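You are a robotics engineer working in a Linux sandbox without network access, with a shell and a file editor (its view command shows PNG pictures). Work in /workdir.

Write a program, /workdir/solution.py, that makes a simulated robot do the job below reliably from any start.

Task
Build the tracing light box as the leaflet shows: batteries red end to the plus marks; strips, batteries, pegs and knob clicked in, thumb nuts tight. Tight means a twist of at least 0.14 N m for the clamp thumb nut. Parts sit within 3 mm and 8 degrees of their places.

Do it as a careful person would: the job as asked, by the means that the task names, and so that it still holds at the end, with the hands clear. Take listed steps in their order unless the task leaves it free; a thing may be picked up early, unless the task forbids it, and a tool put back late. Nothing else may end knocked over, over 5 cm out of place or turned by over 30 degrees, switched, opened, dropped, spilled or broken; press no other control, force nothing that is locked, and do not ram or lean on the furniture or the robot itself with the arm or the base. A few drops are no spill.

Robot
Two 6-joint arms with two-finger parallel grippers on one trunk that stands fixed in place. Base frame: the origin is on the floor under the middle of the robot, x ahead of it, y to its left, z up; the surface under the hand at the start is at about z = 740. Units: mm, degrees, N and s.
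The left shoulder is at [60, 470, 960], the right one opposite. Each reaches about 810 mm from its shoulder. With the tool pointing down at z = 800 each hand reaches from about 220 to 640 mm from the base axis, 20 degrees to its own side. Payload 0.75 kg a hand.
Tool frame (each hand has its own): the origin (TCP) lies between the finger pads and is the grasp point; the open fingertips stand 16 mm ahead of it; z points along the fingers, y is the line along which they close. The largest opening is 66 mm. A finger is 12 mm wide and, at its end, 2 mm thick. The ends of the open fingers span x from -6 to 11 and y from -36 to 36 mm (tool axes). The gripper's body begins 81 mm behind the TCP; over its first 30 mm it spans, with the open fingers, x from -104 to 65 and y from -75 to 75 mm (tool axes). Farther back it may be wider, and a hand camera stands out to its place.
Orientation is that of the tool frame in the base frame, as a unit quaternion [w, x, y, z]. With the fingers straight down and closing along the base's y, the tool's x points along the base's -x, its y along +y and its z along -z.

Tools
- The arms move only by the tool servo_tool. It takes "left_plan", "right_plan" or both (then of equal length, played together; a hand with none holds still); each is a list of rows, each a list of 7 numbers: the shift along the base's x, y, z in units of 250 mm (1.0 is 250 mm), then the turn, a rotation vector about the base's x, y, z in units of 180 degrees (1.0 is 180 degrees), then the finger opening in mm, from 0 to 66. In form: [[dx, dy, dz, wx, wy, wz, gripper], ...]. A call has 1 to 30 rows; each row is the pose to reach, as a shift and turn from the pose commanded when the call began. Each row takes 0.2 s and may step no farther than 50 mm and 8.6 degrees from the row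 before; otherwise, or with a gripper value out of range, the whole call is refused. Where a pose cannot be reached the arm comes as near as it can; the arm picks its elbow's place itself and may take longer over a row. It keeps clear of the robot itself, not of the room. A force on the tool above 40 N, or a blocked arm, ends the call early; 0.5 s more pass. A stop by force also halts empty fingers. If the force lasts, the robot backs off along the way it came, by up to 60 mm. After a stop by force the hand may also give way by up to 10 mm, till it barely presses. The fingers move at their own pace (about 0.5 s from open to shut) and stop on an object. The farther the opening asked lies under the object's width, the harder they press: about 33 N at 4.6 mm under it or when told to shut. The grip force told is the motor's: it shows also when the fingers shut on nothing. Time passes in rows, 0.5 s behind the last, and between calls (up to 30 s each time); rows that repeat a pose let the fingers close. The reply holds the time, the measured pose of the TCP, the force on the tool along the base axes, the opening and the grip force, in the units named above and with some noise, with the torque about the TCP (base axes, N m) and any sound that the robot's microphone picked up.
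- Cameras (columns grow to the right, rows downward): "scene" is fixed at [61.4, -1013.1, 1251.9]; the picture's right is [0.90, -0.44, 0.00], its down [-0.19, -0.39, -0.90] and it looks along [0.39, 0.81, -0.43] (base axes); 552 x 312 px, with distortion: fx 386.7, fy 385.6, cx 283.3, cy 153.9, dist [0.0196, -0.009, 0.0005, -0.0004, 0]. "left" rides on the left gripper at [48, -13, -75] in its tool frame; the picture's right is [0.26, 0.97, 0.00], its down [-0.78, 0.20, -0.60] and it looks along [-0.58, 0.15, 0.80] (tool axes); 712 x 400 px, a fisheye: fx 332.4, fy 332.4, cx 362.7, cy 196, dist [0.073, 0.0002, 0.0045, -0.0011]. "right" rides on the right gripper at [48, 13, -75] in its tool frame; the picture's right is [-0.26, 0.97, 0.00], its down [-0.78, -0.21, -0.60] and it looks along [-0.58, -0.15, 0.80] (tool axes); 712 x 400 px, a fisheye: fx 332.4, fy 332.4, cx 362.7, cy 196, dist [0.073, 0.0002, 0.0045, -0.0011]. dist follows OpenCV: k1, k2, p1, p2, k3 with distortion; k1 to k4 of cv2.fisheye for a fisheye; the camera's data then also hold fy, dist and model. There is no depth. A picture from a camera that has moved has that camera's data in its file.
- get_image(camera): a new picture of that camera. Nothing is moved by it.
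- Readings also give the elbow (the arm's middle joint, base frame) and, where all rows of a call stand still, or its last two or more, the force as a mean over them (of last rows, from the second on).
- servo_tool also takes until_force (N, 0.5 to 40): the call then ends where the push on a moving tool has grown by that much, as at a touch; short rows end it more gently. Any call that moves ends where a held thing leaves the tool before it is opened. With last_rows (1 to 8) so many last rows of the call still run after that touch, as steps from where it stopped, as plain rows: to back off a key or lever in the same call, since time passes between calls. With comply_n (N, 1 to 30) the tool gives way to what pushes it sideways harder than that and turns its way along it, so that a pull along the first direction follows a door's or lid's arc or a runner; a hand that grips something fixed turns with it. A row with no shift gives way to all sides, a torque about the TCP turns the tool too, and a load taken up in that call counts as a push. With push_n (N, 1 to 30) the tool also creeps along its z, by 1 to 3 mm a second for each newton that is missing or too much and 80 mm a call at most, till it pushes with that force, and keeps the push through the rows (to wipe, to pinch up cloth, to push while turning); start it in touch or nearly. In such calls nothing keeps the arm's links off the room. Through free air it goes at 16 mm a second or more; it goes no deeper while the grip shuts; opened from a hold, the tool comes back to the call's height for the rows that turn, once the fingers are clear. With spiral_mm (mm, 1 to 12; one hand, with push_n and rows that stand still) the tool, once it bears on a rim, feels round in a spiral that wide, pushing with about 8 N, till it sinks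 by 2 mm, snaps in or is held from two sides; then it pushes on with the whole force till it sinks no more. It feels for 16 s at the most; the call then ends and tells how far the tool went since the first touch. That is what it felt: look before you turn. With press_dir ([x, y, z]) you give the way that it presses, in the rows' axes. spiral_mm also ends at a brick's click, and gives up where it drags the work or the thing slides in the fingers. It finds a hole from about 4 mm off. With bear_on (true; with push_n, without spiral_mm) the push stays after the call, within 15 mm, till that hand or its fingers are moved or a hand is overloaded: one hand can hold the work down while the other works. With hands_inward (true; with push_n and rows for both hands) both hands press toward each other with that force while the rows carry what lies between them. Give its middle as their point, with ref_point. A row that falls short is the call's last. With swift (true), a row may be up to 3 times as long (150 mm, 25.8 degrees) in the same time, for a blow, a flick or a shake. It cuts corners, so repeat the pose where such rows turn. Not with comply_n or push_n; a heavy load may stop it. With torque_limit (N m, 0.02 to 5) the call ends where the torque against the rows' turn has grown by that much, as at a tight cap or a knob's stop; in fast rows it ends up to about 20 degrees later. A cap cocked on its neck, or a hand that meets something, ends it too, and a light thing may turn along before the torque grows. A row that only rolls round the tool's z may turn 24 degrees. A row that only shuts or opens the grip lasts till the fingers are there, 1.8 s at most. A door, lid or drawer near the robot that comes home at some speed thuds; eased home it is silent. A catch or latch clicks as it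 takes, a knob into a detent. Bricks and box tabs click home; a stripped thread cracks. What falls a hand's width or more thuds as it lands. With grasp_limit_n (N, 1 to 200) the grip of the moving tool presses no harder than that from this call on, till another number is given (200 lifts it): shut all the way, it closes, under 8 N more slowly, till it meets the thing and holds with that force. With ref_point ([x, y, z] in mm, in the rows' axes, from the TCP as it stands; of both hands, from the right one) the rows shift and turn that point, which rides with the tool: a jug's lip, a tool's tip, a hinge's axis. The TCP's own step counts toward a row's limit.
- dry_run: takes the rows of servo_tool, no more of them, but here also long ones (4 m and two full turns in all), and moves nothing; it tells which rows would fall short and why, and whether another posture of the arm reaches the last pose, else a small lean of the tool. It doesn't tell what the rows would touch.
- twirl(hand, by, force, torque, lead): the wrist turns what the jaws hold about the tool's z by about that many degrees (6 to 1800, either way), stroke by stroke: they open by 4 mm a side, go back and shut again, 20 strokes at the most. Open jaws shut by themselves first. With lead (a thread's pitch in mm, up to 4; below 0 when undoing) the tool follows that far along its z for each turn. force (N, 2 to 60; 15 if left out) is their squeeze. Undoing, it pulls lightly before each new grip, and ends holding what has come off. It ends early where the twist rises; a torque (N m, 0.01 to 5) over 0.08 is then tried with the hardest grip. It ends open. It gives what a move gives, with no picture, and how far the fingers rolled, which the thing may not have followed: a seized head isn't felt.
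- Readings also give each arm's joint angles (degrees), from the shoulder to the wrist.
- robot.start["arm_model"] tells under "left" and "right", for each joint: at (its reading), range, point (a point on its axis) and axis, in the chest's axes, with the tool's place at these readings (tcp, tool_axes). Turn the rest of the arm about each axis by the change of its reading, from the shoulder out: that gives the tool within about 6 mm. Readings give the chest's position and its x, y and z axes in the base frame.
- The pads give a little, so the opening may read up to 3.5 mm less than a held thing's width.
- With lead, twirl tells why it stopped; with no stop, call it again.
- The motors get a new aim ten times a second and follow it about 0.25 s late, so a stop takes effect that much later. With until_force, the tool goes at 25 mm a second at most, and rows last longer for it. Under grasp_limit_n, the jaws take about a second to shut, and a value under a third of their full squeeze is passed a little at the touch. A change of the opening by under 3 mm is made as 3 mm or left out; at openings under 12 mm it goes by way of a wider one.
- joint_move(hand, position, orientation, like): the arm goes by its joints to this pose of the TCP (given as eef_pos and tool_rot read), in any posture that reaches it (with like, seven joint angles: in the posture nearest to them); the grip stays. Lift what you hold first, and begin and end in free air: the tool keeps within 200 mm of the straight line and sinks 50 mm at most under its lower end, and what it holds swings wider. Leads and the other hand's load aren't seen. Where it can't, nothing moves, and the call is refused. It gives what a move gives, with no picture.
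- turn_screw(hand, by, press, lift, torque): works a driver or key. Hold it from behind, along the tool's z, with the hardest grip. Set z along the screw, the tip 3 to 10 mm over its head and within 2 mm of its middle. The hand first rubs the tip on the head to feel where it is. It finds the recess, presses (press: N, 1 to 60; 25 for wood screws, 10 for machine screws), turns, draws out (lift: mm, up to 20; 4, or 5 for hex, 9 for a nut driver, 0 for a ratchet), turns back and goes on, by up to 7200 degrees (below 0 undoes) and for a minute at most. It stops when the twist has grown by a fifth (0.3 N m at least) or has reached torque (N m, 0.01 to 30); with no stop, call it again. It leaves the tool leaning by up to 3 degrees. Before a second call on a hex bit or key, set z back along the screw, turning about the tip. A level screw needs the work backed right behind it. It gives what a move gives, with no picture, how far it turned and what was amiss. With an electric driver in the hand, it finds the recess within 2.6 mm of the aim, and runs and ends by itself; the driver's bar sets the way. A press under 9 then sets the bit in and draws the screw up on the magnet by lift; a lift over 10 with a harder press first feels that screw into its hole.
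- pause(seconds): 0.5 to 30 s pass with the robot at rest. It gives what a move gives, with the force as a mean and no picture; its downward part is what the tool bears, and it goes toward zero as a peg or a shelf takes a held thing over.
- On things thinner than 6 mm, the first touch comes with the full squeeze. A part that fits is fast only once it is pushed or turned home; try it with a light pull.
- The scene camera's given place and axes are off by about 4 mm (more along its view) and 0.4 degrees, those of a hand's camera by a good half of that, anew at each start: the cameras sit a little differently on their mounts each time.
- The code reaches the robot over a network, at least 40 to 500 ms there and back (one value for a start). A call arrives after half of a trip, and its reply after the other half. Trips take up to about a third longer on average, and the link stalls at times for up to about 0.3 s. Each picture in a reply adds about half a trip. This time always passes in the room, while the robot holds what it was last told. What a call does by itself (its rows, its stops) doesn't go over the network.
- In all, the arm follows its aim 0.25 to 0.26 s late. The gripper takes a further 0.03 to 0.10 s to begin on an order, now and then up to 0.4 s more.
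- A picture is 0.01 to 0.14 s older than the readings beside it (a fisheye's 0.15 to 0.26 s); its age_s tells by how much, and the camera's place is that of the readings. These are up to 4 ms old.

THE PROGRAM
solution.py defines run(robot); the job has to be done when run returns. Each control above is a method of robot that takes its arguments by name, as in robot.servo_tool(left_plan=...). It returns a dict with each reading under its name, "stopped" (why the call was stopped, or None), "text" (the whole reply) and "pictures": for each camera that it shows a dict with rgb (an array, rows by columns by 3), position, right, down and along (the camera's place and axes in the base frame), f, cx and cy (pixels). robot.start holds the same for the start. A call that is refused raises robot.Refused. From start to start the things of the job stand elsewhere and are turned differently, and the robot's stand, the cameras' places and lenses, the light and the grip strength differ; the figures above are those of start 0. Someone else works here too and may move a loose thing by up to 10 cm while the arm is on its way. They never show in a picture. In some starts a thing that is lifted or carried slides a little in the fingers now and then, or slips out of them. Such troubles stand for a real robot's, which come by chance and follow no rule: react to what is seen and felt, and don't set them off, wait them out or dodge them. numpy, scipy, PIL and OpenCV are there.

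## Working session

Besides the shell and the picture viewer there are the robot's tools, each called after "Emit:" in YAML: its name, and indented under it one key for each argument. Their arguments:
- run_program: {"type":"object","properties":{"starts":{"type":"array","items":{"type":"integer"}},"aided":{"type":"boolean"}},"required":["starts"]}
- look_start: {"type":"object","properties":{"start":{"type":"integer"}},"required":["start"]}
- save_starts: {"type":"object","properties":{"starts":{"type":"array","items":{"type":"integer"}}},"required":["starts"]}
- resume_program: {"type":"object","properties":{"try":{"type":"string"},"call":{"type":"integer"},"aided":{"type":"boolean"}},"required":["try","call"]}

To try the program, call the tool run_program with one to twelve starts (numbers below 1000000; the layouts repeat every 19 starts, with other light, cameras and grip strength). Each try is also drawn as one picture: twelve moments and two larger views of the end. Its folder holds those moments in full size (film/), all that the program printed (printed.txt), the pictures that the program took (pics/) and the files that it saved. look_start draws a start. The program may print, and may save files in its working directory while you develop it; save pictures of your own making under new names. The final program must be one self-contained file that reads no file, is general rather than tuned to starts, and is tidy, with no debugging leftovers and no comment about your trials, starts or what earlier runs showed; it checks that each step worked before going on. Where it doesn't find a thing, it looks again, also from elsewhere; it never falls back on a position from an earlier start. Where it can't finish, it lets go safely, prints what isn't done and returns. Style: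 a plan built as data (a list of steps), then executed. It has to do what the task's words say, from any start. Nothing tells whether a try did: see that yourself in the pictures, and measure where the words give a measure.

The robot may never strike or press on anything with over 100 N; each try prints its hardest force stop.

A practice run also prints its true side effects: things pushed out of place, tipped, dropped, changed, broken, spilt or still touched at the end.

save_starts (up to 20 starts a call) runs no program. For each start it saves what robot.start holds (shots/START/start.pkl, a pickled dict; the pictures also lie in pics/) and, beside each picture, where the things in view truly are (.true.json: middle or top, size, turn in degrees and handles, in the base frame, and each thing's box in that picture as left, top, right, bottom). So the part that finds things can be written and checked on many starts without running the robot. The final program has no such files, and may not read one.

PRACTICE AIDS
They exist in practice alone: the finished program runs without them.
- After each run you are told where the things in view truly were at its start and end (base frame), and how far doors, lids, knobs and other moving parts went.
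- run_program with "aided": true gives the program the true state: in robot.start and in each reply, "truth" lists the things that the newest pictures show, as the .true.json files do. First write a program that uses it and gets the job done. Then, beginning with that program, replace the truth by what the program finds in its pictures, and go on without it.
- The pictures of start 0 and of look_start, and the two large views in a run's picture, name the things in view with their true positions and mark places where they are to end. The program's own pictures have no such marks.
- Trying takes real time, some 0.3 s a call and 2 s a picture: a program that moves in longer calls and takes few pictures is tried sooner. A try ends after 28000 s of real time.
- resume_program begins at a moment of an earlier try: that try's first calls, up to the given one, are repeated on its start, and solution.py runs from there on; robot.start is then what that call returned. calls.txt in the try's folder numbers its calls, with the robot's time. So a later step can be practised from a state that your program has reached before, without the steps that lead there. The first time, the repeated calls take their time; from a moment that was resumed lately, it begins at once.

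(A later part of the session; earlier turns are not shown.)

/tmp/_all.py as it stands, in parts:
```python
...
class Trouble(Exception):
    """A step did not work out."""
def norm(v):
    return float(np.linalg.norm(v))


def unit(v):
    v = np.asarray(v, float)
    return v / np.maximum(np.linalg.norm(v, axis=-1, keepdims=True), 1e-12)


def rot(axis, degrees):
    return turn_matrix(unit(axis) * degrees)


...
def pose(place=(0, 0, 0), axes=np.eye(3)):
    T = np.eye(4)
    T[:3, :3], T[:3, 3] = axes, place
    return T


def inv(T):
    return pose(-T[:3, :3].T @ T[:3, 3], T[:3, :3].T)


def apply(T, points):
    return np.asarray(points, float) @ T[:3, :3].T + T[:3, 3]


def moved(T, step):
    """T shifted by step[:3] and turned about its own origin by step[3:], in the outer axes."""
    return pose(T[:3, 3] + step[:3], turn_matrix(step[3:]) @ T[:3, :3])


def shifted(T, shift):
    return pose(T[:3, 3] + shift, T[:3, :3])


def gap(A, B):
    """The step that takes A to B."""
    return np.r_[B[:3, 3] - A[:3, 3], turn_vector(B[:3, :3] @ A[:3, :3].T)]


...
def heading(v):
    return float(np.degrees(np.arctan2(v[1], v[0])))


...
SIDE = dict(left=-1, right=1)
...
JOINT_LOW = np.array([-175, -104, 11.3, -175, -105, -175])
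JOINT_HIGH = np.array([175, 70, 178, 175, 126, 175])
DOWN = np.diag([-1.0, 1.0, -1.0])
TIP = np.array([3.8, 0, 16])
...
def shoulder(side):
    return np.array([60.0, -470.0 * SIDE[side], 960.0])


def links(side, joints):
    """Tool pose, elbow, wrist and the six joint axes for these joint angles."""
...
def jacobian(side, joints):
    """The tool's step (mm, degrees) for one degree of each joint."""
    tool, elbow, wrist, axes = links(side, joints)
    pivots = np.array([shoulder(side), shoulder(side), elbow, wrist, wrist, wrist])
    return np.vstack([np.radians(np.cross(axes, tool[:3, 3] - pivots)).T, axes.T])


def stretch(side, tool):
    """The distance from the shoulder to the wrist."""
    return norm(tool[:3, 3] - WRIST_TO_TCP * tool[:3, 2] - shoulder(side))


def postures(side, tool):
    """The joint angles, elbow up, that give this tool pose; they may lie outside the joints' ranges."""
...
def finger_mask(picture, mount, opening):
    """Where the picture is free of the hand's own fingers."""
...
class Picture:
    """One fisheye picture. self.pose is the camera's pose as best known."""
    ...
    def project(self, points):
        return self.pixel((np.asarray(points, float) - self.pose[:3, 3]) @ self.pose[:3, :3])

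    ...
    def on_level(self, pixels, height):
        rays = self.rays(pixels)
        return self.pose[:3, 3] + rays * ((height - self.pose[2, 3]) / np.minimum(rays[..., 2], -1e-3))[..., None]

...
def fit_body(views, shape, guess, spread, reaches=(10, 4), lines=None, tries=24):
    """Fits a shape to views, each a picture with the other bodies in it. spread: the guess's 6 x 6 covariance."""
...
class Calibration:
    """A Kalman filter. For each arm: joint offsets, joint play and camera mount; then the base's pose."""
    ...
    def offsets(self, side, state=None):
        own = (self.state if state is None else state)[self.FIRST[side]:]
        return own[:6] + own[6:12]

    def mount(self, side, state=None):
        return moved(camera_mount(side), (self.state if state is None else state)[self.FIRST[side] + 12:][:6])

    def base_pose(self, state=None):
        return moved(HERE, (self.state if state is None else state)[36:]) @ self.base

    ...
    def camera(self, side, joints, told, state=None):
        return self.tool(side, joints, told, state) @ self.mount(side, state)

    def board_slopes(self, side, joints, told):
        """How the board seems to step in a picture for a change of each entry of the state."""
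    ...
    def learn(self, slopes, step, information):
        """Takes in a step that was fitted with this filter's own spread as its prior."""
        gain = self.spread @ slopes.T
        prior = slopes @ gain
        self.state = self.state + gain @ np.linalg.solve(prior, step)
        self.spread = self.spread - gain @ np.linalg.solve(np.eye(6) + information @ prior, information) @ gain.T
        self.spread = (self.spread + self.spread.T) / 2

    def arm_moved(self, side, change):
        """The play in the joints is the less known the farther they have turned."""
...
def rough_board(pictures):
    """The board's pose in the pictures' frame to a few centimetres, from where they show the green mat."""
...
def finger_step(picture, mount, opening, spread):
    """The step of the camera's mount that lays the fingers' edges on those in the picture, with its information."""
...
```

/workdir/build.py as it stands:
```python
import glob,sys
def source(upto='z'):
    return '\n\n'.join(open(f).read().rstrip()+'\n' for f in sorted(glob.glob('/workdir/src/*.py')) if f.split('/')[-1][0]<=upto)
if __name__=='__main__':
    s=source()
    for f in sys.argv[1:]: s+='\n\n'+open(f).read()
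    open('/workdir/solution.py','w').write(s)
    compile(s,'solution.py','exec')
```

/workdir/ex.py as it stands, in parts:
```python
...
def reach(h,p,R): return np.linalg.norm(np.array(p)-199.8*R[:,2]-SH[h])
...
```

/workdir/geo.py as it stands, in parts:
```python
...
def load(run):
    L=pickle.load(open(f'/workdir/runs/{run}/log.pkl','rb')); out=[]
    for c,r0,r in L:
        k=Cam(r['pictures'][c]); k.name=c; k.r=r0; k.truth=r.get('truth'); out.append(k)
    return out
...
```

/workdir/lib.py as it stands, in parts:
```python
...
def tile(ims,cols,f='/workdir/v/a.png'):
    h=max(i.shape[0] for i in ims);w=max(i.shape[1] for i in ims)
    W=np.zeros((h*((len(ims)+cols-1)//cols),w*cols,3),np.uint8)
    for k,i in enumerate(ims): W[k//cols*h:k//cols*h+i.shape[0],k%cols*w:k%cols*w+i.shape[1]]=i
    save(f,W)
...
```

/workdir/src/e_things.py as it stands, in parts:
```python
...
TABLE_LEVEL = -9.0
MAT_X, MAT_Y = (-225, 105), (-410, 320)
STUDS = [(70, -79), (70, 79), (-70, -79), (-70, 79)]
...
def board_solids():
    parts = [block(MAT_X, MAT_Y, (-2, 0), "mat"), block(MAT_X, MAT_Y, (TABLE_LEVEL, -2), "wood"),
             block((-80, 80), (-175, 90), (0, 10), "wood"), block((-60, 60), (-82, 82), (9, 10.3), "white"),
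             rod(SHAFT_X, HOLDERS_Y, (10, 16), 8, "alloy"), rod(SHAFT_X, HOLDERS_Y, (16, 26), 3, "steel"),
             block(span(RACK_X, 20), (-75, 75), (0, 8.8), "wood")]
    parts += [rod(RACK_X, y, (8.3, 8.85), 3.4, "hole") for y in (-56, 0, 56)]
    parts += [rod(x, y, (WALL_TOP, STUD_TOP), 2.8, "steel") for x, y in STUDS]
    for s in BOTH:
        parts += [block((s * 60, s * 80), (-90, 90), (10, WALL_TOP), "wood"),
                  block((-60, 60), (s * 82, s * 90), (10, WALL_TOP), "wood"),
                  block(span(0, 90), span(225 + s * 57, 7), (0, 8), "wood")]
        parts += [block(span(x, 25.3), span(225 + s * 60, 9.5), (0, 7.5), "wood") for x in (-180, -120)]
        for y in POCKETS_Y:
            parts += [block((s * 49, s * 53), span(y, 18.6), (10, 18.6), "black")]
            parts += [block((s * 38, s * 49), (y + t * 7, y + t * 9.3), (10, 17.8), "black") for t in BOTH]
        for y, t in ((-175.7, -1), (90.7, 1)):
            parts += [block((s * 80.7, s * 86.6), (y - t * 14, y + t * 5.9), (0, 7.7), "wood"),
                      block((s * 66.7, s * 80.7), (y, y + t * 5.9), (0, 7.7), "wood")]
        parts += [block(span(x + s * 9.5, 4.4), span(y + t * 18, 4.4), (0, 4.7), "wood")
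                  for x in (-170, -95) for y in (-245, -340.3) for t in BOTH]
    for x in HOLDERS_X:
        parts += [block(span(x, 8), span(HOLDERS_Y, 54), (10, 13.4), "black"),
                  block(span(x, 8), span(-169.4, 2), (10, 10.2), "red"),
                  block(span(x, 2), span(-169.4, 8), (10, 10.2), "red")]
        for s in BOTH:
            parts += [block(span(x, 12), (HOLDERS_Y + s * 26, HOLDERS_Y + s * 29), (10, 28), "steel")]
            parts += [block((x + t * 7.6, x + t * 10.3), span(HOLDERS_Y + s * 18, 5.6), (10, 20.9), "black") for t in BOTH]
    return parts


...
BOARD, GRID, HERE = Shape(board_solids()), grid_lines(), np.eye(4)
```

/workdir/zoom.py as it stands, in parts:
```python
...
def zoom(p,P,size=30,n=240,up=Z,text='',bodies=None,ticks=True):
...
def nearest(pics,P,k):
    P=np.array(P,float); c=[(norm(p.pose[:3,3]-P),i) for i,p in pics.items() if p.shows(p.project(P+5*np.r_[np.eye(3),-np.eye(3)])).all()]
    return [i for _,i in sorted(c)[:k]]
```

View /workdir/v/a.png

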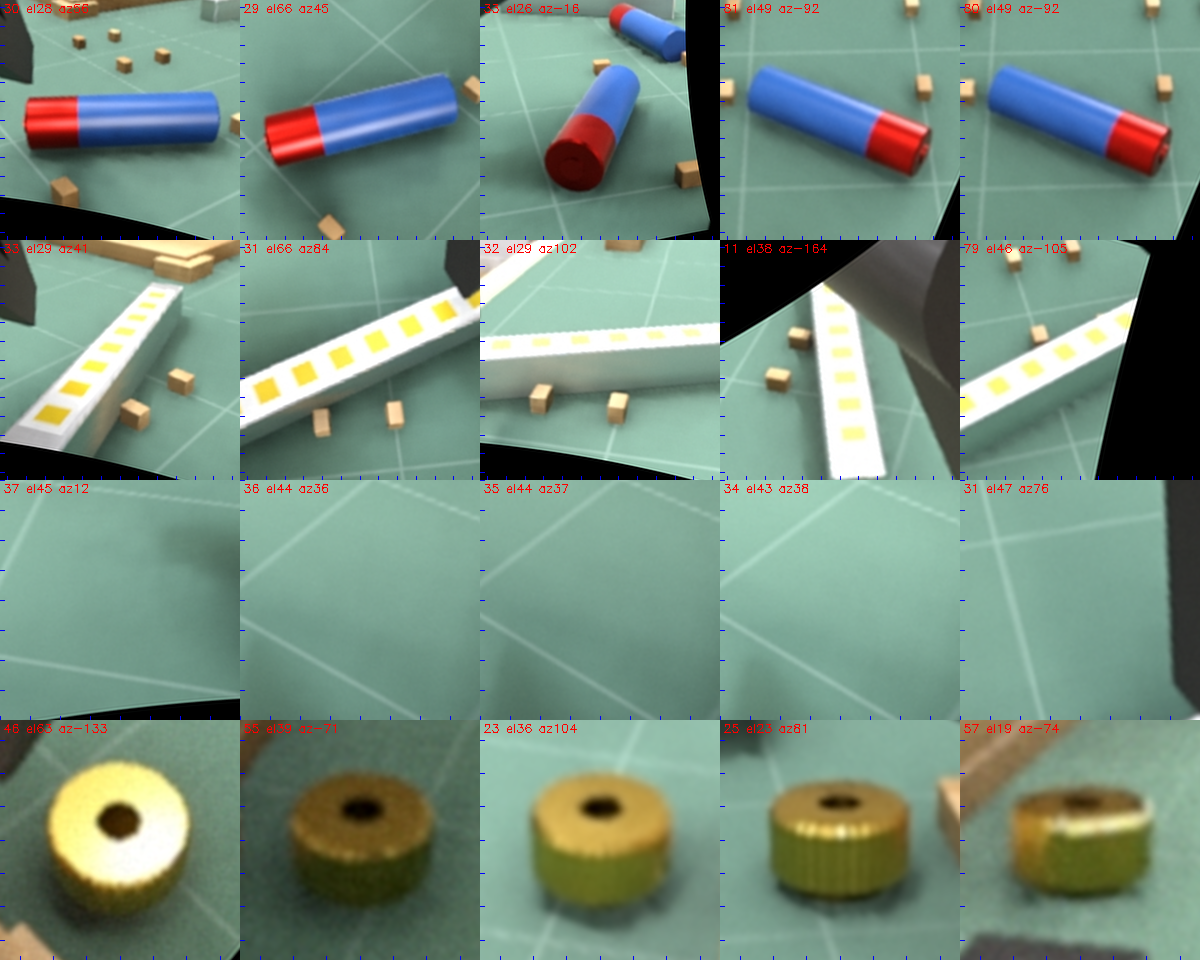

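```bash
cd /workdir; sed -i 's/(-410, 320)/(-410, 330)/; s/block(span(0, 90), span(225 + s \* 57, 7), (0, 8), "wood")/block(span(5, 100), span(225 + s * 60, 8), (0, 8), "wood")/' src/e_things.py
cat > src/g_arm.py <<'EOF'
# ----------------------------------------------------------------------------------------------
# Moving a soft arm
# ----------------------------------------------------------------------------------------------

STIFFNESS = np.array([1350.0, 2270.0, 1400.0, 500.0, 500.0, 500.0])   # N mm for a degree
ROW_UNITS = np.array([250, 250, 250, 180, 180, 180])
REACH, LEAST_PITCH, OPEN = 599.0, 10.0, 66.0


def give(side, joints):
    """By how many degrees each joint sags under the arm's weight, and how far friction holds it back."""
    tool, elbow, wrist, axes = links(side, joints)
    hand = wrist + 100 * tool[:3, 2]

    def torque(joint, pivot, at):
        return axes[joint] @ np.cross(at - pivot, -Z)
    sag = np.array([0, 0.0025 * torque(1, shoulder(side), hand), 0.0018 * torque(2, elbow, hand),
                    0.004 * torque(3, wrist, hand), 0.004 * torque(4, wrist, hand), 0])
    return sag, np.array([0.3, 0.1, 0.25, 0.2, 0.12, 0.18]) + np.array([0, 0.5, 0.4, 0.2, 0.2, 0]) * np.abs(sag)


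def eased(count):
    u = np.arange(1, count + 1) / count
    return u * u * (3 - 2 * u)


class Arm:
    """One arm. Poses are those of the tool at the board; joint angles are as the arm reads them."""

    def __init__(self, robot, calibration, side):
        self.robot, self.calibration, self.side = robot, calibration, side
        self.joints, self.command, self.held = None, None, None
        self.lag = np.zeros((2, 6))
        self.take(robot.start)
        self.jaws = min(OPEN, round(self.opening))

    def take(self, reply):
        def read(name):
            return reply[f"{self.side}_{name}"]
        joints = np.delete(np.array(read("joint angles"), float), 2)
        if self.joints is not None:
            self.calibration.arm_moved(self.side, joints - self.joints)
        self.joints, self.opening, self.reply = joints, read("opening"), reply
        self.told = pose(read("eef_pos"), Rotation.from_quat(np.roll(read("tool_rot"), -1)).as_matrix())
        self.wrench = np.r_[read("contact_force"), read("ft_torque")]

    @property
    def tool(self):
        return self.calibration.tool(self.side, self.joints, self.told)

    def tool_at(self, joints):
        return self.calibration.base_pose() @ links(self.side, joints + self.calibration.offsets(self.side))[0]

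    def solve(self, tool, reach=REACH):
        """The joint angles for a tool pose, or None where the arm cannot take it."""
        wanted = inv(self.calibration.base_pose()) @ tool
        found = postures(self.side, wanted)
        if not found:
            return None
        joints = found[0] - self.calibration.offsets(self.side)
        fine = (joints > JOINT_LOW + 4).all() and (joints < JOINT_HIGH - 4).all() and joints[4] > LEAST_PITCH
        return joints if fine and stretch(self.side, links(self.side, joints)[0]) < reach else None

    def exact_joints(self):
        """The joint angles, more finely than they are read."""
        slopes = jacobian(self.side, self.joints)[:3, :3]
        miss = self.told[:3, 3] - links(self.side, self.joints)[0][:3, 3]
        return self.joints + np.r_[np.linalg.solve(slopes.T @ slopes + 4 * np.eye(3), slopes.T @ miss), 0, 0, 0]

    def bend(self, joints, force, torque=(0, 0, 0), at=None):
        """How far the motors' aim must lie beyond these angles for the tool to press so (N, N mm)."""
        tool = self.tool_at(joints)
        torque = torque + np.cross(np.zeros(3) if at is None else at - tool[:3, 3], force)
        to_base = self.calibration.base_pose()[:3, :3]
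        return np.r_[np.degrees(np.asarray(force, float) @ to_base), torque @ to_base] @ jacobian(self.side, joints) / STIFFNESS

    def aim(self, joints, way=0):
        """What the motors must be told for the arm to come to these angles, each joint moving its way."""
        sag, band = give(self.side, joints)
        return joints - sag - self.lag[0] + way * np.maximum(band + self.lag[1], 0.05)

    def anchor(self):
        """Gives the motors a known aim at which the arm stays where it is."""
        self.command = self.aim(self.exact_joints())
        tool = links(self.side, self.command)[0]
        self.take(self.robot.joint_move(hand=self.side, position=tool[:3, 3].tolist(),
                                        orientation=np.roll(Rotation.from_matrix(tool[:3, :3]).as_quat(), 1).tolist(),
                                        like=np.insert(self.command, 2, 0).tolist()))

    def send(self, aims, jaws=None, **options):
        """Plays aims for the motors, a row each or more; tells whether they all ran."""
        jaws = np.broadcast_to(self.jaws if jaws is None else jaws, len(aims))
        rows, last = [], self.command
        for aim, width in zip(aims, jaws):
            step = gap(links(self.side, last)[0], links(self.side, aim)[0])
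            count = int(max(norm(step[:3]) / 44, norm(step[3:]) / 7.8)) + 1
            rows += [(last + (aim - last) * (k + 1) / count, float(width)) for k in range(count)]
            last = aim
        for first in range(0, len(rows), 30):
            part, start = rows[first:first + 30], links(self.side, self.command)[0]
            plan = [(gap(start, links(self.side, aim)[0]) / ROW_UNITS).tolist() + [width] for aim, width in part]
            self.take(self.robot.servo_tool(**{self.side + "_plan": plan}, **options))
            self.command, self.jaws = part[-1]
            if self.reply["stopped"] or "out of reach" in self.reply["text"]:
                self.anchor()
                return False
        return True

    def leading(self, path):
        """The aims that take the arm along a path of joint angles and leave it at rest at its end."""
        aims, last, way = [], self.exact_joints(), np.zeros(6)
        for joints in path:
            way = np.where(np.abs(joints - last) > 0.025, np.sign(joints - last), way * (np.abs(joints - path[-1]) > 1e-9))
            aims.append(self.aim(joints, way))
            last = np.where(np.abs(joints - last) > 0.025, joints, last)
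        final = np.array([np.sign(next((d for d in steps[::-1] if abs(d) > 0.025), 0))
                          for steps in (path[-1] - np.vstack([self.exact_joints(), path])).T])
        return aims[:-1] + [self.aim(path[-1], final)] * 3 + [self.aim(path[-1], 0.3 * final)], final

    def follow(self, path, jaws=None):
        aims, way = self.leading(path)
        return self.send(aims, jaws), way

    def sweep(self, corners, speed=30.0):
        """Joint angles along straight lines in joint space, about speed mm a row, easing in and out."""
        corners = np.array([self.exact_joints(), *corners])
        lengths = [max(norm(jacobian(self.side, (a + b) / 2)[:3] @ (b - a)), 4 * np.abs(b - a).max(), 1e-6)
                   for a, b in zip(corners, corners[1:])]
        marks = np.r_[0, np.cumsum(lengths)]
        at = eased(int(marks[-1] / speed) + 2) * marks[-1]
        return np.column_stack([np.interp(at, marks, column) for column in corners.T])

    def line(self, start, end, count):
        """Joint angles along a straight line of the tool; None where that leaves the arm's reach."""
        path = [self.solve(moved(start, gap(start, end) * u), REACH + 4) for u in eased(count)]
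        return None if any(joints is None for joints in path) else np.array(path)

    def glide(self, end, speed=8.0, jaws=None):
        """Moves the tool in a straight line, about speed mm a row."""
        step = gap(self.tool, end)
        path = self.line(self.tool, end, int(max(norm(step[:3]), 2.5 * norm(step[3:])) / speed) + 2)
        if path is None:
            raise Trouble("a place is out of reach")
        return self.follow(path, jaws)[0]

    def home_in(self, tool, within=0.6, tries=5):
        """Brings the fingertips to rest where they are in this tool pose; gives how far off they stay."""
        for attempt in range(tries + 1):
            miss, turn = apply(tool, TIP) - apply(self.tool, TIP), gap(self.tool, tool)[3:]
            wanted = self.solve(tool, REACH + 4)
            if attempt == tries or wanted is None or (norm(miss) < within and norm(turn) < 0.8):
                return norm(miss)
            here = self.exact_joints()
            if norm(turn) < 0.5:
                slopes = np.column_stack([apply(self.tool_at(here + 0.01 * e), TIP) - apply(self.tool_at(here), TIP)
                                          for e in np.eye(6)[:3]]) / 0.01
                wanted = here + np.r_[np.linalg.solve(slopes.T @ slopes + 0.3 * np.eye(3), slopes.T @ miss), 0, 0, 0]
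            done, way = self.follow(np.array([wanted]))
            if done:
                over = (self.exact_joints() - wanted) * np.abs(way)
                self.lag += np.clip([over, -over * way], -0.4, 0.4) * 0.25

    def set_jaws(self, width, **options):
        self.send([self.command] * 2, width, **options)
EOF
cat > src/h_world.py <<'EOF'
# ----------------------------------------------------------------------------------------------
# Looking
# ----------------------------------------------------------------------------------------------

class Bench:
    """The two arms, and what is known of the things before them."""

    def __init__(self, robot):
        self.robot, self.calibration, self.things = robot, Calibration(), []
        self.arms = {side: Arm(robot, self.calibration, side) for side in SIDE}

    def bodies(self, but=None):
        return [(thing.shape, thing.pose) for thing in self.things if thing is not but and thing.pose is not None]

    def snap(self, arm, data=None):
        """A picture of the arm's camera, with the pose that the calibration gives it."""
        picture = Picture(data or self.robot.get_image(camera=arm.side)["pictures"][arm.side])
        picture.reading = arm.side, arm.joints, arm.told
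        first = Calibration.FIRST[arm.side] + 12
        own = np.eye(42)[first:first + 6]
        spread = own @ self.calibration.spread @ own.T
        if arm.held is None and arm.opening > 60 and np.trace(spread[:3, :3]) > 0.03:
            found = finger_step(picture, self.calibration.mount(arm.side), arm.opening, spread + np.diag([0.1] * 3 + [1e-4] * 3))
            if found:
                self.calibration.learn(own, *found)
        picture.free = finger_mask(picture, self.calibration.mount(arm.side), arm.opening)
        picture.pose = self.calibration.camera(*picture.reading)
        return picture

    def register(self, picture):
        """Fits the board in the picture and learns from that; tells whether it fitted."""
        views = [(picture, self.bodies())]
        slopes = self.calibration.board_slopes(*picture.reading)
        spread = slopes @ self.calibration.spread @ slopes.T
        ahead = picture.on_level(picture.centre - (0, 90), 0)
        sway = max(norm(picture.project(apply(moved(HERE, step), ahead)) - picture.project(ahead))
                   for step in np.linalg.cholesky(spread + 1e-9 * np.eye(6)).T)
        if sway > 6:
            rough = fit_body(views, BOARD, HERE, spread, (40, 20), None, 100)
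            picture.pose = inv(rough.pose) @ picture.pose
            fit = fit_body(views, BOARD, HERE, spread / 9, (12, 6, 3), GRID, 60)
            fit.pose = rough.pose @ fit.pose
        else:
            fit = fit_body(views, BOARD, HERE, spread, (int(6 + 3 * sway), 3), GRID, 12)
        picture.match = fit.match
        if fit.match < 0.3 or fit.count < 60:
            picture.pose = self.calibration.camera(*picture.reading)
            return False
        seen = inv(fit.pose) @ self.calibration.camera(*picture.reading)
        self.calibration.learn(slopes, gap(HERE, fit.pose), fit.information / 3)
        picture.pose = seen
        return True

    def look(self, arm):
        picture = self.snap(arm)
        self.register(picture)
        return picture

    def find_board(self):
        pictures = [self.snap(arm, self.robot.start["pictures"][side]) for side, arm in self.arms.items()]
        board = rough_board(pictures)
        self.calibration.base = inv(board) @ self.calibration.base
        self.calibration.spread[36:, 36:] = np.diag(np.array([15, 15, 5, 0.05, 0.05, 3.0]) ** 2)
        for picture in pictures:
            picture.pose = self.calibration.camera(*picture.reading)
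            self.register(picture)
        return pictures
EOF
cat > dev/harness.py <<'EOF'
import pickle,os,time as _time,traceback
class Rec:
    def __init__(s,robot):
        s.r=robot; s.start=robot.start; s.Refused=robot.Refused; s.log=[('start',{},robot.start)]; s.quiet=False
    def __getattr__(s,n):
        f=getattr(s.r,n)
        def g(**k):
            r=f(**k); s.log.append((n,k,r))
            t=[l for l in r['text'].split('\n') if not l.startswith(('left_','right_','chest','time','truth'))]
            if t and n!='get_image' and not s.quiet: print('   #%d'%(len(s.log)-1),r.get('time'),n,t)
            return r
        return g
    def save(s): pickle.dump(s.log,open('log.pkl','wb'))
np.set_printoptions(precision=1,suppress=True,linewidth=170)
def tilted(az,t): return rot(Z,az)@rot(Y,-t)@DOWN
def tip_at(p,R): return pose(np.array(p,float)-R@TIP,R)
def outward(arm,p): return heading(np.array(p)[:2]-apply(arm.calibration.base_pose(),shoulder(arm.side))[:2])
def go(arm,T,up=0):
    q=arm.solve(T)
    if q is None: print('no reach',T[:3,3]); return False
    c=[]
    if up:
        for A in (arm.tool,T):
            for back in (0,15,30,50,80):
                v=arm.solve(shifted(A,np.r_[-back*unit(np.r_[np.cos(np.radians(outward(arm,A[:3,3]))),np.sin(np.radians(outward(arm,A[:3,3])))]),max(0,up-A[2,3])]))
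                if v is not None: c.append(v); break
    arm.follow(arm.sweep(c+[q])); return True
EOF
cat > dev/e1.py <<'EOF'
def run(robot):
    robot=Rec(robot); b=Bench(robot); pics=b.find_board(); L,R=b.arms['left'],b.arms['right']; fr=[]
    old=Arm.follow
    def follow(s,path,jaws=None):
        q0=s.exact_joints(); o=old(s,path,jaws); fr.append((s.side,q0,path[-1],o[1],s.aim(path[-1],o[1]),s.exact_joints(),len(path))); return o
    Arm.follow=follow
    try:
        for a in(L,R): a.anchor()
        def park(a): go(a,a.calibration.base_pose()@pose((300,-420*SIDE[a.side],980),DOWN))
        park(L)
        def see(a,p,daz,t,h):
            for tt in range(t,50,4):
                Rm=tilted(outward(a,p)+daz,tt); T=tip_at(np.array(p)+[0,0,h]-Rm[:,0]*[8,8,0],Rm)
                if a.solve(T) is not None: break
            if not go(a,T,70): return
            e0=apply(T,TIP)-apply(a.tool,TIP); n=len(robot.log); e=a.home_in(T); n=len(robot.log)-n
            before=a.tool; pic=b.look(a); pics.append(pic); g=gap(before,a.tool)
            print(a.side[0],p,tt,e0,'%.1f in %d'%(e,n),'m%.2f'%pic.match,g)
        for p in ((-100,-300,0),(0,-150,30),(-100,-100,20)): see(R,p,0,0,150)
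        for p in ((-214,13,0),(-157,52,0),(-218,-435,-9),(-136,-307,0),(25,-225,0),(-107,-58,0),(-59,-135,20)):
            for daz,t,h in ((0,0,35),(60,10,30),(-70,0,30),(0,25,25)): see(R,p,daz,t,h)
        park(R)
        for p in ((-100,250,0),(0,100,30)): see(L,p,0,0,150)
        for p in ((-212,201,0),(-157,52,0),(0,225,15),(60,380,10),(0,165,10),(-120,225,16)):
            for daz,t,h in ((0,0,45),(60,10,40),(-70,0,40),(0,25,35)): see(L,p,daz,t,h)
        print(b.calibration.state,L.lag,R.lag)
    finally:
        for p in pics: p.image=None
        robot.save(); pickle.dump(([p.__dict__ for p in pics],fr),open('pics.pkl','wb'))
EOF
python build.py dev/harness.py dev/e1.py
```

```text
(no output)
```

Emit:
run_program:
  starts: [0]

```text
start 0: the program ran to its end; ended at 628 s after 343 calls; force stops 0; side effects: none; picture: runs/008_start0/film.png
truly, at the start (base frame, mm): diffuser panel middle [536.0, 243.0, 762.0], turned -112.0 degrees; peg bar middle [385.0, 165.0, 761.0], turned -90.0 degrees; scale bar middle [325.0, 165.0, 761.0], turned -90.0 degrees; battery middle [655.0, -322.0, 747.0], turned -88.0 degrees; battery middle [606.0, -543.0, 747.0], turned -150.0 degrees; battery middle [448.0, -410.0, 756.0], turned 8.0 degrees; battery middle [369.0, -367.0, 756.0], turned 151.0 degrees; led strip middle [530.0, -285.0, 755.0], turned -90.0 degrees; led strip middle [337.0, -272.0, 755.0], turned -70.0 degrees; led strip middle [511.0, -399.0, 755.0], turned 155.0 degrees; led strip middle [598.0, -438.0, 755.0], turned -135.0 degrees; led strip middle [376.0, -533.0, 746.0], turned 178.0 degrees; clamp thumb nut middle [286.0, 34.0, 755.0], turned 92.0 degrees; clamp thumb nut middle [545.0, 77.0, 755.0], turned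 -93.0 degrees; clamp thumb nut middle [399.0, 16.0, 755.0], turned -85.0 degrees; clamp thumb nut middle [398.0, -118.0, 755.0], turned 130.0 degrees
truly, at the end (base frame, mm): diffuser panel middle [536.0, 243.0, 762.0], turned -112.0 degrees; peg bar middle [385.0, 165.0, 761.0], turned -90.0 degrees; scale bar middle [325.0, 165.0, 761.0], turned -90.0 degrees; battery middle [655.0, -322.0, 747.0], turned -88.0 degrees; battery middle [606.0, -543.0, 747.0], turned -150.0 degrees; battery middle [448.0, -410.0, 756.0], turned 8.0 degrees; battery middle [369.0, -367.0, 756.0], turned 151.0 degrees; led strip middle [530.0, -285.0, 755.0], turned -90.0 degrees; led strip middle [337.0, -272.0, 755.0], turned -70.0 degrees; led strip middle [511.0, -399.0, 755.0], turned 155.0 degrees; led strip middle [598.0, -438.0, 755.0], turned -135.0 degrees; led strip middle [376.0, -533.0, 746.0], turned 178.0 degrees; clamp thumb nut middle [286.0, 34.0, 755.0], turned 92.0 degrees; clamp thumb nut middle [545.0, 77.0, 755.0], turned -93.0 degrees; clamp thumb nut middle [399.0, 16.0, 755.0], turned -85.0 degrees; clamp thumb nut middle [398.0, -118.0, 755.0], turned 130.0 degrees
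0.0]"]
l (-120, 225, 16) 0 [-1.4  1.7  0.2] 2.6 in 5 m0.46 [ 0.7  0.1 -0.1  0.  -0.1  0.1]
   #322 591.9 servo_tool ["left joints allow a turn about the tool's z of: [240.0, -100.0]"]
   #323 593.3 servo_tool ["left joints allow a turn about the tool's z of: [240.0, -100.0]"]
   #324 594.8 servo_tool ["left joints allow a turn about the tool's z of: [240.0, -100.0]"]
   #325 596.3 servo_tool ["left joints allow a turn about the tool's z of: [240.0, -100.0]"]
   #326 597.9 servo_tool ["left joints allow a turn about the tool's z of: [240.0, -100.0]"]
   #327 599.4 servo_tool ["left joints allow a turn about the tool's z of: [240.0, -100.0]"]
l (-120, 225, 16) 10 [ 0.   2.  -0.2] 1.5 in 5 m0.37 [ 0.2  0.   0.   0.1 -0.1 -0.1]
   #329 606.4 servo_tool ["left joints allow a turn about the tool's z of: [100.0, -240.0]"]
   #330 607.5 servo_tool ["left joints allow a turn about the tool's z of: [110.0, -240.0]"]
   #331 609.0 servo_tool ["left joints allow a turn about the tool's z of: [110.0, -240.0]"]
   #332 610.5 servo_tool ["left joints allow a turn about the tool's z of: [110.0, -240.0]"]
   #333 612.0 servo_tool ["left joints allow a turn about the tool's z of: [110.0, -240.0]"]
   #334 613.7 servo_tool ["left joints allow a turn about the tool's z of: [110.0, -240.0]"]
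   #335 615.1 servo_tool ["left joints allow a turn about the tool's z of: [110.0, -240.0]"]
l (-120, 225, 16) 0 [ 0.8 -0.9  1.2] 0.7 in 5 m0.49 [ 0.2 -0.2 -0.2  0.  -0.  -0. ]
   #337 620.0 servo_tool ["left joints allow a turn about the tool's z of: [180.0, -170.0]"]
   #338 621.5 servo_tool ["left joints allow a turn about the tool's z of: [180.0, -170.0]"]
   #339 623.0 servo_tool ["left joints allow a turn about the tool's z of: [180.0, -170.0]"]
   #340 624.5 servo_tool ["left joints allow a turn about the tool's z of: [180.0, -170.0]"]
   #341 626.0 servo_tool ["left joints allow a turn about the tool's z of: [180.0, -170.0]"]
   #342 627.4 servo_tool ["left joints allow a turn about the tool's z of: [180.0, -170.0]"]
l (-120, 225, 16) 25 [-2.   1.2 -0.9] 1.3 in 5 m0.42 [-0.5 -0.5  0.1 -0.   0.  -0.1]
[ -0.4   0.    0.1  -0.8   2.4  -2.3   0.1  -0.   -0.    0.1   0.   -0.1  -0.4   0.    0.8   0.1   0.2   0.   -0.1   0.3  -0.1   2.2  -0.6  -2.6  -0.   -0.    0.    0.
   0.   -0.   -2.    2.3   1.4   0.   -0.1   0.3   6.6 -23.1   1.1  -0.   -0.1  -0.7] [[-0.1 -0.   0.1  0.4 -0.2 -0.3]
 [ 0.1  0.  -0.2  0.3 -0.   0.5]] [[-0.  -0.1 -0.1  0.1 -0.2 -0.2]
 [ 0.1  0.2  0.  -0.3  0.2 -0.2]]
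```

```bash
cd /workdir; grep -v "joints allow" runs/008_start0/printed.txt | head -70; cat > dev/an2.py <<'EOF'
from lib import *
pics,fr=pickle.load(open('runs/008_start0/pics.pkl','rb'))
np.set_printoptions(precision=2)
for h,q0,q1,way,aim,q,n in fr[30:66]:
    print(h[0],n,np.clip(q1-q0,-9,9),q-q1, (jacobian(h,q)@(q-q1))[:3].round(1))
EOF
./py dev/an2.py
```

```text
r (-100, -300, 0) 0 [-1.  -0.8  0.1] 0.5 in 1 m0.59 [ 0.  -1.9  0.4  0.1 -0.1 -0.1]
r (0, -150, 30) 0 [ 0.4 -1.5 -0.2] 0.7 in 5 m0.66 [-2.7  0.9 -0.9  0.   0.1  0.1]
r (-100, -100, 20) 0 [ 1.2 -1.3 -0.5] 0.6 in 3 m0.60 [-0.9 -0.6 -0.4 -0.1 -0.  -0.1]
r (-214, 13, 0) 0 [2.6 0.5 1.9] 0.2 in 2 m0.48 [ 0.3 -1.3 -0.7 -0.3 -0.1 -0. ]
r (-214, 13, 0) 10 [0.2 0.6 0.3] 1.0 in 5 m0.53 [ 0.5 -1.3 -0.5 -0.2  0.  -0. ]
r (-214, 13, 0) 0 [ 1.9 -0.3 -0.1] 0.3 in 3 m0.62 [ 0.9 -1.2 -0.7 -0.2 -0.  -0.1]
r (-214, 13, 0) 25 [ 1.3 -2.  -1.8] 0.3 in 4 m0.43 [ 0.7 -0.5 -0.7 -0.1 -0.1  0. ]
r (-157, 52, 0) 0 [2.2 1.9 2.9] 0.6 in 5 m0.47 [-0.2 -0.5  0.  -0.   0.1 -0.1]
r (-157, 52, 0) 10 [1.5 2.3 0.4] 0.8 in 5 m0.51 [ 0.1 -0.   0.  -0.   0.1 -0. ]
r (-157, 52, 0) 0 [ 0.2 -0.6  0.8] 0.5 in 2 m0.64 [ 0.5 -0.7 -0.  -0.1  0.   0. ]
r (-157, 52, 0) 25 [ 3.1 -1.3  1.3] 1.3 in 5 m0.40 [ 0.5 -0.4  0.  -0.  -0.2 -0. ]
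r (-218, -435, -9) 0 [-1.2 -0.5  0.5] 0.5 in 3 m0.63 [ 2.3  0.4 -0.4  0.1 -0.  -0. ]
r (-218, -435, -9) 10 [0.9 0.2 0.7] 0.8 in 5 m0.45 [ 0.2  1.  -0.   0.3 -0.1 -0.1]
r (-218, -435, -9) 0 [-0.2 -0.1 -1.3] 0.6 in 1 m0.73 [0. 0. 0. 0. 0. 0.]
no reach [-222.3 -434.6   29.4]
r (-136, -307, 0) 0 [-0.1  1.  -1.5] 0.4 in 2 m0.61 [0.4 0.3 0.3 0.1 0.  0. ]
r (-136, -307, 0) 10 [-0.5  1.6 -0.2] 0.4 in 1 m0.51 [-0.1  0.4  0.3 -0.   0.   0. ]
r (-136, -307, 0) 0 [ 0.6  0.  -0.1] 0.1 in 2 m0.67 [ 0.3 -0.  -0.1  0.1 -0.1 -0. ]
no reach [-140.1 -308.4   38.4]
r (25, -225, 0) 0 [0.9 0.8 0.3] 0.5 in 4 m0.70 [ 0.2  0.3  0.5  0.  -0.1 -0. ]
r (25, -225, 0) 10 [-0.9  0.2 -0.9] 1.8 in 5 m0.57 [ 0.2  0.4  0.7  0.1 -0.1  0. ]
r (25, -225, 0) 0 [1.  1.3 0.4] 1.0 in 5 m0.71 [ 0.5  0.2  0.4  0.1 -0.1  0. ]
r (25, -225, 0) 25 [-0.1 -1.7  0.7] 0.6 in 5 m0.67 [ 0.2  0.1  0.2 -0.  -0.1  0. ]
r (-107, -58, 0) 0 [3.6 0.6 0.6] 1.6 in 5 m0.54 [ 0.2 -0.4  0.2  0.   0.1 -0.1]
r (-107, -58, 0) 10 [-2.1  0.7 -0.7] 1.2 in 5 m0.46 [-0.1 -0.7  0.2 -0.1  0.2 -0.1]
r (-107, -58, 0) 0 [1.7 0.1 3.5] 2.7 in 5 m0.52 [ 0.2 -0.8 -0.5 -0.2 -0.1 -0. ]
r (-107, -58, 0) 25 [-2.6 -5.  -7.4] 9.2 in 5 m0.45 [ 0.  -0.5 -0.1  0.   0.1 -0.2]
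r (-59, -135, 20) 0 [ 1.2  7.8 11.4] 6.3 in 5 m0.55 [-0.2 -0.  -0.1  0.   0.   0. ]
r (-59, -135, 20) 10 [ 4.3  6.5 10.8] 0.3 in 1 m0.48 [-0.7 -0.2  0.1  0.   0.  -0.1]
r (-59, -135, 20) 0 [ 4.8  3.5 10. ] 7.6 in 5 m0.58 [ 0.  -0.3 -0.4 -0.1 -0.2  0. ]
r (-59, -135, 20) 25 [3.5 2.2 5.2] 0.6 in 3 m0.50 [-0.4 -0.3  0.2 -0.   0.   0.1]
l (-100, 250, 0) 0 [-1.8 -1.8 -0.1] 1.0 in 5 m0.42 [-0.  -0.5 -1.1  0.3 -0.1 -0.2]
l (0, 100, 30) 16 [ 1.   3.2 -2.5] 4.1 in 5 m0.62 [-1.6  0.4 -0.7  0.1 -0.1  0.1]
l (-212, 201, 0) 0 [0.7 1.8 1.2] 0.6 in 4 m0.44 [-0.4 -0.  -0.  -0.1  0.1 -0.1]
l (-212, 201, 0) 10 [ 0.7 -1.5  0.3] 0.7 in 5 m0.36 [-1.3 -0.4  0.  -0.   0.1 -0.1]
l (-212, 201, 0) 0 [-1.3 -0.6 -0.4] 0.6 in 1 m0.53 [-0.7 -0.6  0.  -0.1  0.2 -0.1]
no reach [-214.4  204.6   48.4]
l (-157, 52, 0) 0 [-0.1 -2.7  1.4] 2.4 in 5 m0.54 [ 0.1 -0.3 -0.1 -0.2 -0.1 -0. ]
l (-157, 52, 0) 10 [-2.3 -1.2  0.9] 1.7 in 5 m0.54 [-0.1 -0.1  0.3 -0.1  0.1  0.1]
l (-157, 52, 0) 0 [-0.6 -1.4  3.1] 0.8 in 5 m0.57 [-0.9 -0.3  0.1 -0.1  0.2 -0. ]
l (-157, 52, 0) 25 [-2.9  1.4  0.3] 2.3 in 5 m0.49 [-1.3 -0.9  0.1 -0.1  0.1 -0.1]
l (0, 225, 15) 0 [-1.9 -2.8  1.9] 2.3 in 5 m0.32 [ 0.7  1.  -0.9  0.3 -0.1 -0. ]
l (0, 225, 15) 10 [ 0.1  2.8 -1.4] 0.4 in 3 m0.25 [0. 0. 0. 0. 0. 0.]
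l (0, 225, 15) 0 [-0.5 -0.2  2.3] 0.9 in 5 m0.47 [ 0.1  0.1 -0.9  0.1 -0.1  0. ]
l (0, 225, 15) 25 [-0.4  0.2 -0.8] 0.4 in 1 m0.32 [-0.1  0.1 -0.2  0.1  0.1 -0. ]
l (60, 380, 10) 0 [-1.3  1.2  0.4] 1.0 in 5 m0.01 [0. 0. 0. 0. 0. 0.]
l (60, 380, 10) 10 [-0.8  0.2  0.1] 1.3 in 5 m0.02 [0. 0. 0. 0. 0. 0.]
l (60, 380, 10) 0 [1.4 0.3 1.4] 0.4 in 3 m0.23 [0. 0. 0. 0. 0. 0.]
l (60, 380, 10) 25 [ 1.5 -1.   2.6] 0.5 in 4 m0.02 [0. 0. 0. 0. 0. 0.]
l (0, 165, 10) 0 [0.9 1.4 1.2] 1.3 in 5 m0.42 [-0.2  0.7 -0.5  0.3 -0.   0.1]
l (0, 165, 10) 10 [-1.3  1.1 -1.8] 0.8 in 5 m0.35 [-0.   0.4 -0.8  0.2 -0.1 -0.1]
l (0, 165, 10) 0 [-0.4  0.6 -1.8] 1.7 in 5 m0.53 [-0.2  0.1 -0.7 -0.   0.   0. ]
l (0, 165, 10) 25 [-2.7  1.1 -5.1] 2.9 in 5 m0.40 [-0.2  0.2  0.1  0.1  0.1 -0.1]
l (-120, 225, 16) 0 [-1.4  1.7  0.2] 2.6 in 5 m0.46 [ 0.7  0.1 -0.1  0.  -0.1  0.1]
l (-120, 225, 16) 10 [ 0.   2.  -0.2] 1.5 in 5 m0.37 [ 0.2  0.   0.   0.1 -0.1 -0.1]
l (-120, 225, 16) 0 [ 0.8 -0.9  1.2] 0.7 in 5 m0.49 [ 0.2 -0.2 -0.2  0.  -0.  -0. ]
l (-120, 225, 16) 25 [-2.   1.2 -0.9] 1.3 in 5 m0.42 [-0.5 -0.5  0.1 -0.   0.  -0.1]
[ -0.4   0.    0.1  -0.8   2.4  -2.3   0.1  -0.   -0.    0.1   0.   -0.1  -0.4   0.    0.8   0.1   0.2   0.   -0.1   0.3  -0.1   2.2  -0.6  -2.6  -0.   -0.    0.    0.
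   0.   -0.   -2.    2.3   1.4   0.   -0.1   0.3   6.6 -23.1   1.1  -0.   -0.1  -0.7] [[-0.1 -0.   0.1  0.4 -0.2 -0.3]
 [ 0.1  0.  -0.2  0.3 -0.   0.5]] [[-0.  -0.1 -0.1  0.1 -0.2 -0.2]
 [ 0.1  0.2  0.  -0.3  0.2 -0.2]]
r 1 [-0.01 -0.02 -0.07  0.    0.    0.  ] [-0.03  0.05  0.01  0.2  -0.1   0.  ] [ 0.   0.1 -0.3]
r 10 [-3.1   9.   -9.   -0.62  9.    0.21] [ 0.06  0.16  0.39 -0.18  0.06  0.09] [-1.4 -2.3 -3.5]
r 1 [-0.12 -0.12 -0.37  0.09 -0.1  -0.1 ] [-0.    0.1  -0.16  0.01 -0.2  -0.  ] [ 0.6  1.1 -0.2]
r 1 [-0.01 -0.19  0.35  0.    0.    0.  ] [ 0.    0.07  0.2   0.1  -0.3   0.  ] [-0.4  0.1 -1.7]
r 1 [-0.04 -0.22  0.1   0.    0.    0.  ] [ 0.02 -0.03 -0.09 -0.1   0.3   0.  ] [-0.1 -0.5  0.8]
r 1 [ 0.02  0.15 -0.16  0.    0.    0.  ] [ 0.01  0.19 -0.09  0.    0.4   0.  ] [-0.8 -1.2 -1.4]
r 1 [-0.01  0.03 -0.32  0.    0.    0.  ] [ 0.01  0.13 -0.26  0.1   0.4   0.  ] [-0.6 -0.1  0.1]
r 12 [-2.36 -4.96  9.    9.   -9.   -9.  ] [-0.05 -0.36  0.77  0.05 -0.11 -0.25] [-1.3 -2.6 -0.3]
r 1 [ 0.    0.26 -0.59  0.    0.    0.  ] [-0.04 -0.27  0.5  -0.1  -0.2   0.  ] [-0.1 -1.5  0.1]
r 1 [ 0.09  0.19 -0.34  0.    0.    0.  ] [ 0.01 -0.14  0.4   0.1  -0.1   0.  ] [-1.1 -1.  -0.6]
r 1 [-0.04  0.12 -0.33  0.    0.    0.  ] [ 0.02  0.14 -0.11 -0.2  -0.1   0.2 ] [ 0.7  0.2 -0.8]
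r 1 [ 0.05 -0.21  0.22  0.    0.    0.  ] [ 0.01 -0.26  0.3   0.1  -0.1   0.  ] [-0.6 -0.3  1. ]
r 1 [-0.09  0.51 -0.8   0.1   0.67  0.05] [-0.02 -0.2   0.32  0.   -0.17 -0.05] [-0.2 -0.7  0.4]
r 21 [ 1.29  3.53 -7.41 -9.    8.14  9.  ] [ 0.08  0.28 -0.39 -0.11  0.26  0.17] [-0.1  0.5 -0.8]
r 1 [-0.05 -0.16  0.15  0.    0.    0.  ] [-0.17  0.01  0.    0.   -0.1   0.  ] [ 1.5 -0.6 -0.1]
r 1 [ 0.17 -0.06  0.09  0.    0.    0.  ] [ 0.02 -0.03  0.03  0.   -0.1   0.  ] [-0.   0.3  0.1]
r 12 [ 1.16 -9.    9.    0.29 -9.   -9.  ] [ 0.26  0.13 -0.02  0.11  0.19 -0.03] [-2.7  0.6 -1.4]
r 1 [-0.34 -0.12 -0.03  0.    0.    0.  ] [ 0.09 -0.02 -0.43  0.6   0.1  -0.5 ] [-0.2  3.1  2.5]
r 1 [-0.06  0.01  0.49 -0.73 -0.22  0.46] [ 0.03 -0.02 -0.26 -0.17 -0.18  0.44] [1.2 2.  2. ]
r 1 [-0.03  0.02  0.26  0.16  0.18 -0.44] [-0.05 -0.08  0.24  0.54  0.12 -0.36] [-1.2 -1.3 -0.8]
r 1 [-0.05  0.09 -0.3   0.    0.    0.  ] [-0.05  0.2   0.19 -0.2  -0.1   0.  ] [-0.1 -1.7 -2.8]
r 1 [ 0.08 -0.21 -0.14  0.    0.    0.  ] [-0.03  0.11 -0.09  0.2   0.3  -0.1 ] [-0.4 -0.6 -1. ]
r 22 [-9.   -9.    9.   -0.47  3.16  0.46] [-0.06  0.23 -0.18  0.27 -0.06 -0.16] [ 1.   0.1 -0.5]
r 1 [-0.15 -0.25  0.23  0.    0.    0.  ] [ 0.05 -0.02 -0.14  0.1  -0.1  -0.1 ] [1.6 0.2 0.5]
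r 1 [ 0.14  0.02  0.14 -0.55  0.1   0.41] [ 0.06  0.02 -0.12  0.05  0.4  -0.01] [-0.5  0.3  0.2]
r 1 [-0.08  0.11 -0.11  0.    0.    0.  ] [ 0.05  0.08  0.03  0.   -0.1   0.  ] [-0.1  0.2 -0.4]
r 14 [-5.9  -1.67  5.61  9.   -6.6  -9.  ] [ 0.06  0.08  0.13  0.1  -0.2  -0.19] [-0.5  0.2 -0.6]
r 1 [ 0.09 -0.13 -0.06  0.    0.    0.  ] [-0.08  0.07  0.02 -0.3  -0.1   0.4 ] [-0.3 -0.8 -0.4]
r 1 [ 0.22 -0.06 -0.02  0.    0.    0.  ] [ 0.09 -0.1  -0.   -0.1  -0.3   0.2 ] [ 1.2 -0.3  0.4]
r 1 [-0.3   0.16 -0.11  0.44  0.62 -0.42] [-0.05 -0.    0.1  -0.04  0.18  0.02] [-1.4  0.3 -0.2]
r 1 [ 0.    0.04 -0.19  0.    0.    0.  ] [ 0.01  0.33 -0.11  0.    0.    0.  ] [-0.1  0.1 -1. ]
r 1 [-0.01 -0.29  0.09  0.    0.    0.  ] [ 0.01  0.2  -0.08 -0.1   0.1   0.  ] [-0.4  0.1 -0.6]
r 24 [ 3.18  1.   -3.14 -9.    4.08  9.  ] [ 0.26 -0.38  0.02 -0.18  0.22  0.18] [0.4 0.7 1.5]
r 1 [-0.02  0.38 -0.13  0.    0.    0.  ] [ 0.05 -0.02  0.06  0.2  -0.1   0.1 ] [ 0.   0.5 -0.1]
r 12 [ 9.    9.   -9.    0.48  9.   -9.  ] [-0.09 -0.34  0.17 -0.18 -0.03 -0.09] [ 0.1 -1.   1.4]
r 1 [ 0.17  0.33 -0.16  0.    0.    0.  ] [-0.16 -0.03 -0.16  0.   -0.1  -0.1 ] [ 1.8 -0.3  0.7]
```

```bash
cd /workdir; cat > dev/an3.py <<'EOF'
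from lib import *
from scipy.optimize import least_squares
pics,fr=pickle.load(open('runs/008_start0/pics.pkl','rb'))
def G(h,q):
    tool,e,w,ax=links(h,q); pv=[shoulder(h),shoulder(h),e,w,w,w]; hand=w+100*tool[:3,2]
    t=lambda j,p: ax[j]@np.cross(p-pv[j],-Z)
    return [[0,0,0],[t(1,e),t(1,w),t(1,hand)-t(1,w)],[0,t(2,w),t(2,hand)-t(2,w)],[0,0,t(3,hand)],[0,0,t(4,hand)],[0,0,ax[5]@np.cross(tool[:3,0]*-30,-Z)]]
for h in('right','left'):
  for j in range(6):
    for big in(1,0):
      D=[(G(h,q)[j],way[j],q[j]-aim[j]) for hh,q0,q1,way,aim,q,n in fr if hh==h and way[j] and (q[j]-q0[j])*way[j]>.06 and (n>1)==big]
      g=np.array([d[0] for d in D])/100;w=np.array([d[1] for d in D]);o=np.array([d[2] for d in D])
      def f(x): s=g@x[:3]; return np.r_[s+x[3]-w*(x[4]+x[5]*np.abs(s))-o,.05*x[:3],.3*x[3],.1*x[5]]
      r=least_squares(f,[.1,.1,.1,0,.2,.2],loss='soft_l1',f_scale=.1)
      print(h[0],j,'big' if big else 'sml',len(D),r.x.round(3).tolist(),'mad %.3f'%(1.48*np.median(np.abs(r.fun[:-5]))))
EOF
./py dev/an3.py; head -20 runs/008_start0/calls.txt
```

```text
r 0 big 30 [0.0, 0.0, 0.0, 0.04, 0.288, 0.0] mad 0.141
r 0 sml 50 [0.0, 0.0, 0.0, -0.004, 0.359, 0.0] mad 0.079
r 1 big 17 [-0.036, 0.327, 0.358, -0.407, 0.112, 0.328] mad 0.058
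r 1 sml 60 [0.101, 0.174, 0.143, 0.165, 0.159, 0.542] mad 0.125
r 2 big 19 [0.0, 0.15, -0.153, 0.103, 0.413, -0.462] mad 0.161
r 2 sml 75 [0.0, 0.24, 0.103, -0.118, 0.41, -0.083] mad 0.197
r 3 big 28 [0.0, 0.0, 0.85, -0.064, 0.024, 0.427] mad 0.107
r 3 sml 25 [0.0, 0.0, 1.768, 0.003, -0.018, 0.223] mad 0.121
r 4 big 18 [0.0, 0.0, 0.804, 0.032, -0.025, 0.371] mad 0.200
r 4 sml 23 [0.0, 0.0, 0.18, 0.066, 0.131, 0.453] mad 0.121
r 5 big 29 [0.0, 0.0, -1.137, -0.025, 0.151, 0.092] mad 0.194
r 5 sml 17 [0.0, 0.0, -0.119, -0.055, -0.026, 0.012] mad 0.167
l 0 big 26 [0.0, 0.0, 0.0, -0.037, 0.272, 0.0] mad 0.108
l 0 sml 42 [0.0, 0.0, 0.0, -0.038, 0.301, 0.0] mad 0.068
l 1 big 16 [-0.026, 0.287, 0.494, -0.082, 0.169, 0.413] mad 0.053
l 1 sml 60 [0.968, -0.293, -0.043, 0.471, 0.324, 0.55] mad 0.122
l 2 big 21 [0.0, 0.186, -0.933, 0.102, -0.138, 0.874] mad 0.164
l 2 sml 65 [0.0, 0.275, 0.441, -0.177, 0.343, -0.073] mad 0.230
l 3 big 25 [0.0, 0.0, 0.182, -0.009, 0.118, 0.003] mad 0.182
l 3 sml 23 [0.0, 0.0, 0.537, 0.055, 0.156, -1.279] mad 0.125
l 4 big 21 [0.0, 0.0, 1.12, -0.101, 0.171, -0.474] mad 0.223
l 4 sml 26 [0.0, 0.0, 0.071, -0.034, 0.139, 0.023] mad 0.150
l 5 big 26 [0.0, 0.0, -7.735, -0.042, 0.102, 1.004] mad 0.209
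l 5 sml 18 [0.0, 0.0, -0.557, -0.027, 0.312, -0.072] mad 0.213
1 1.5 s joint_move
2 2.3 s joint_move
3 6.7 s servo_tool
4 9.3 s servo_tool
5 10.8 s servo_tool
6 11.0 s get_image
7 14.1 s servo_tool
8 15.6 s servo_tool
9 17.1 s servo_tool
10 18.6 s servo_tool
11 20.0 s servo_tool
12 21.5 s servo_tool
13 21.7 s get_image
14 24.2 s servo_tool
15 25.7 s servo_tool
16 27.2 s servo_tool
17 28.7 s servo_tool
18 28.9 s get_image
19 32.2 s servo_tool
20 33.7 s servo_tool
```

```bash
cd /workdir; cat >> lib.py <<'EOF'
def revive(d):
    p=Picture.__new__(Picture); p.__dict__.update(d); p.image=cv2.GaussianBlur(p.rgb.astype(np.float32),(0,0),0.7); return p
EOF
cat > dev/z1.py <<'EOF'
from zoom import *
pics,fr=pickle.load(open('runs/008_start0/pics.pkl','rb')); pics={i:revive(d) for i,d in enumerate(pics)}
ims=[]
for P,s in (((-214,13,5),40),((-157,52,5),40),((-212,201,6),40),((-218,-435,0),44)):
    for i in nearest(pics,P,5): ims.append(zoom(pics[i],P,s,240,text=str(i)))
tile(ims,5)
EOF
./py dev/z1.py
```

```text
(no output)
```

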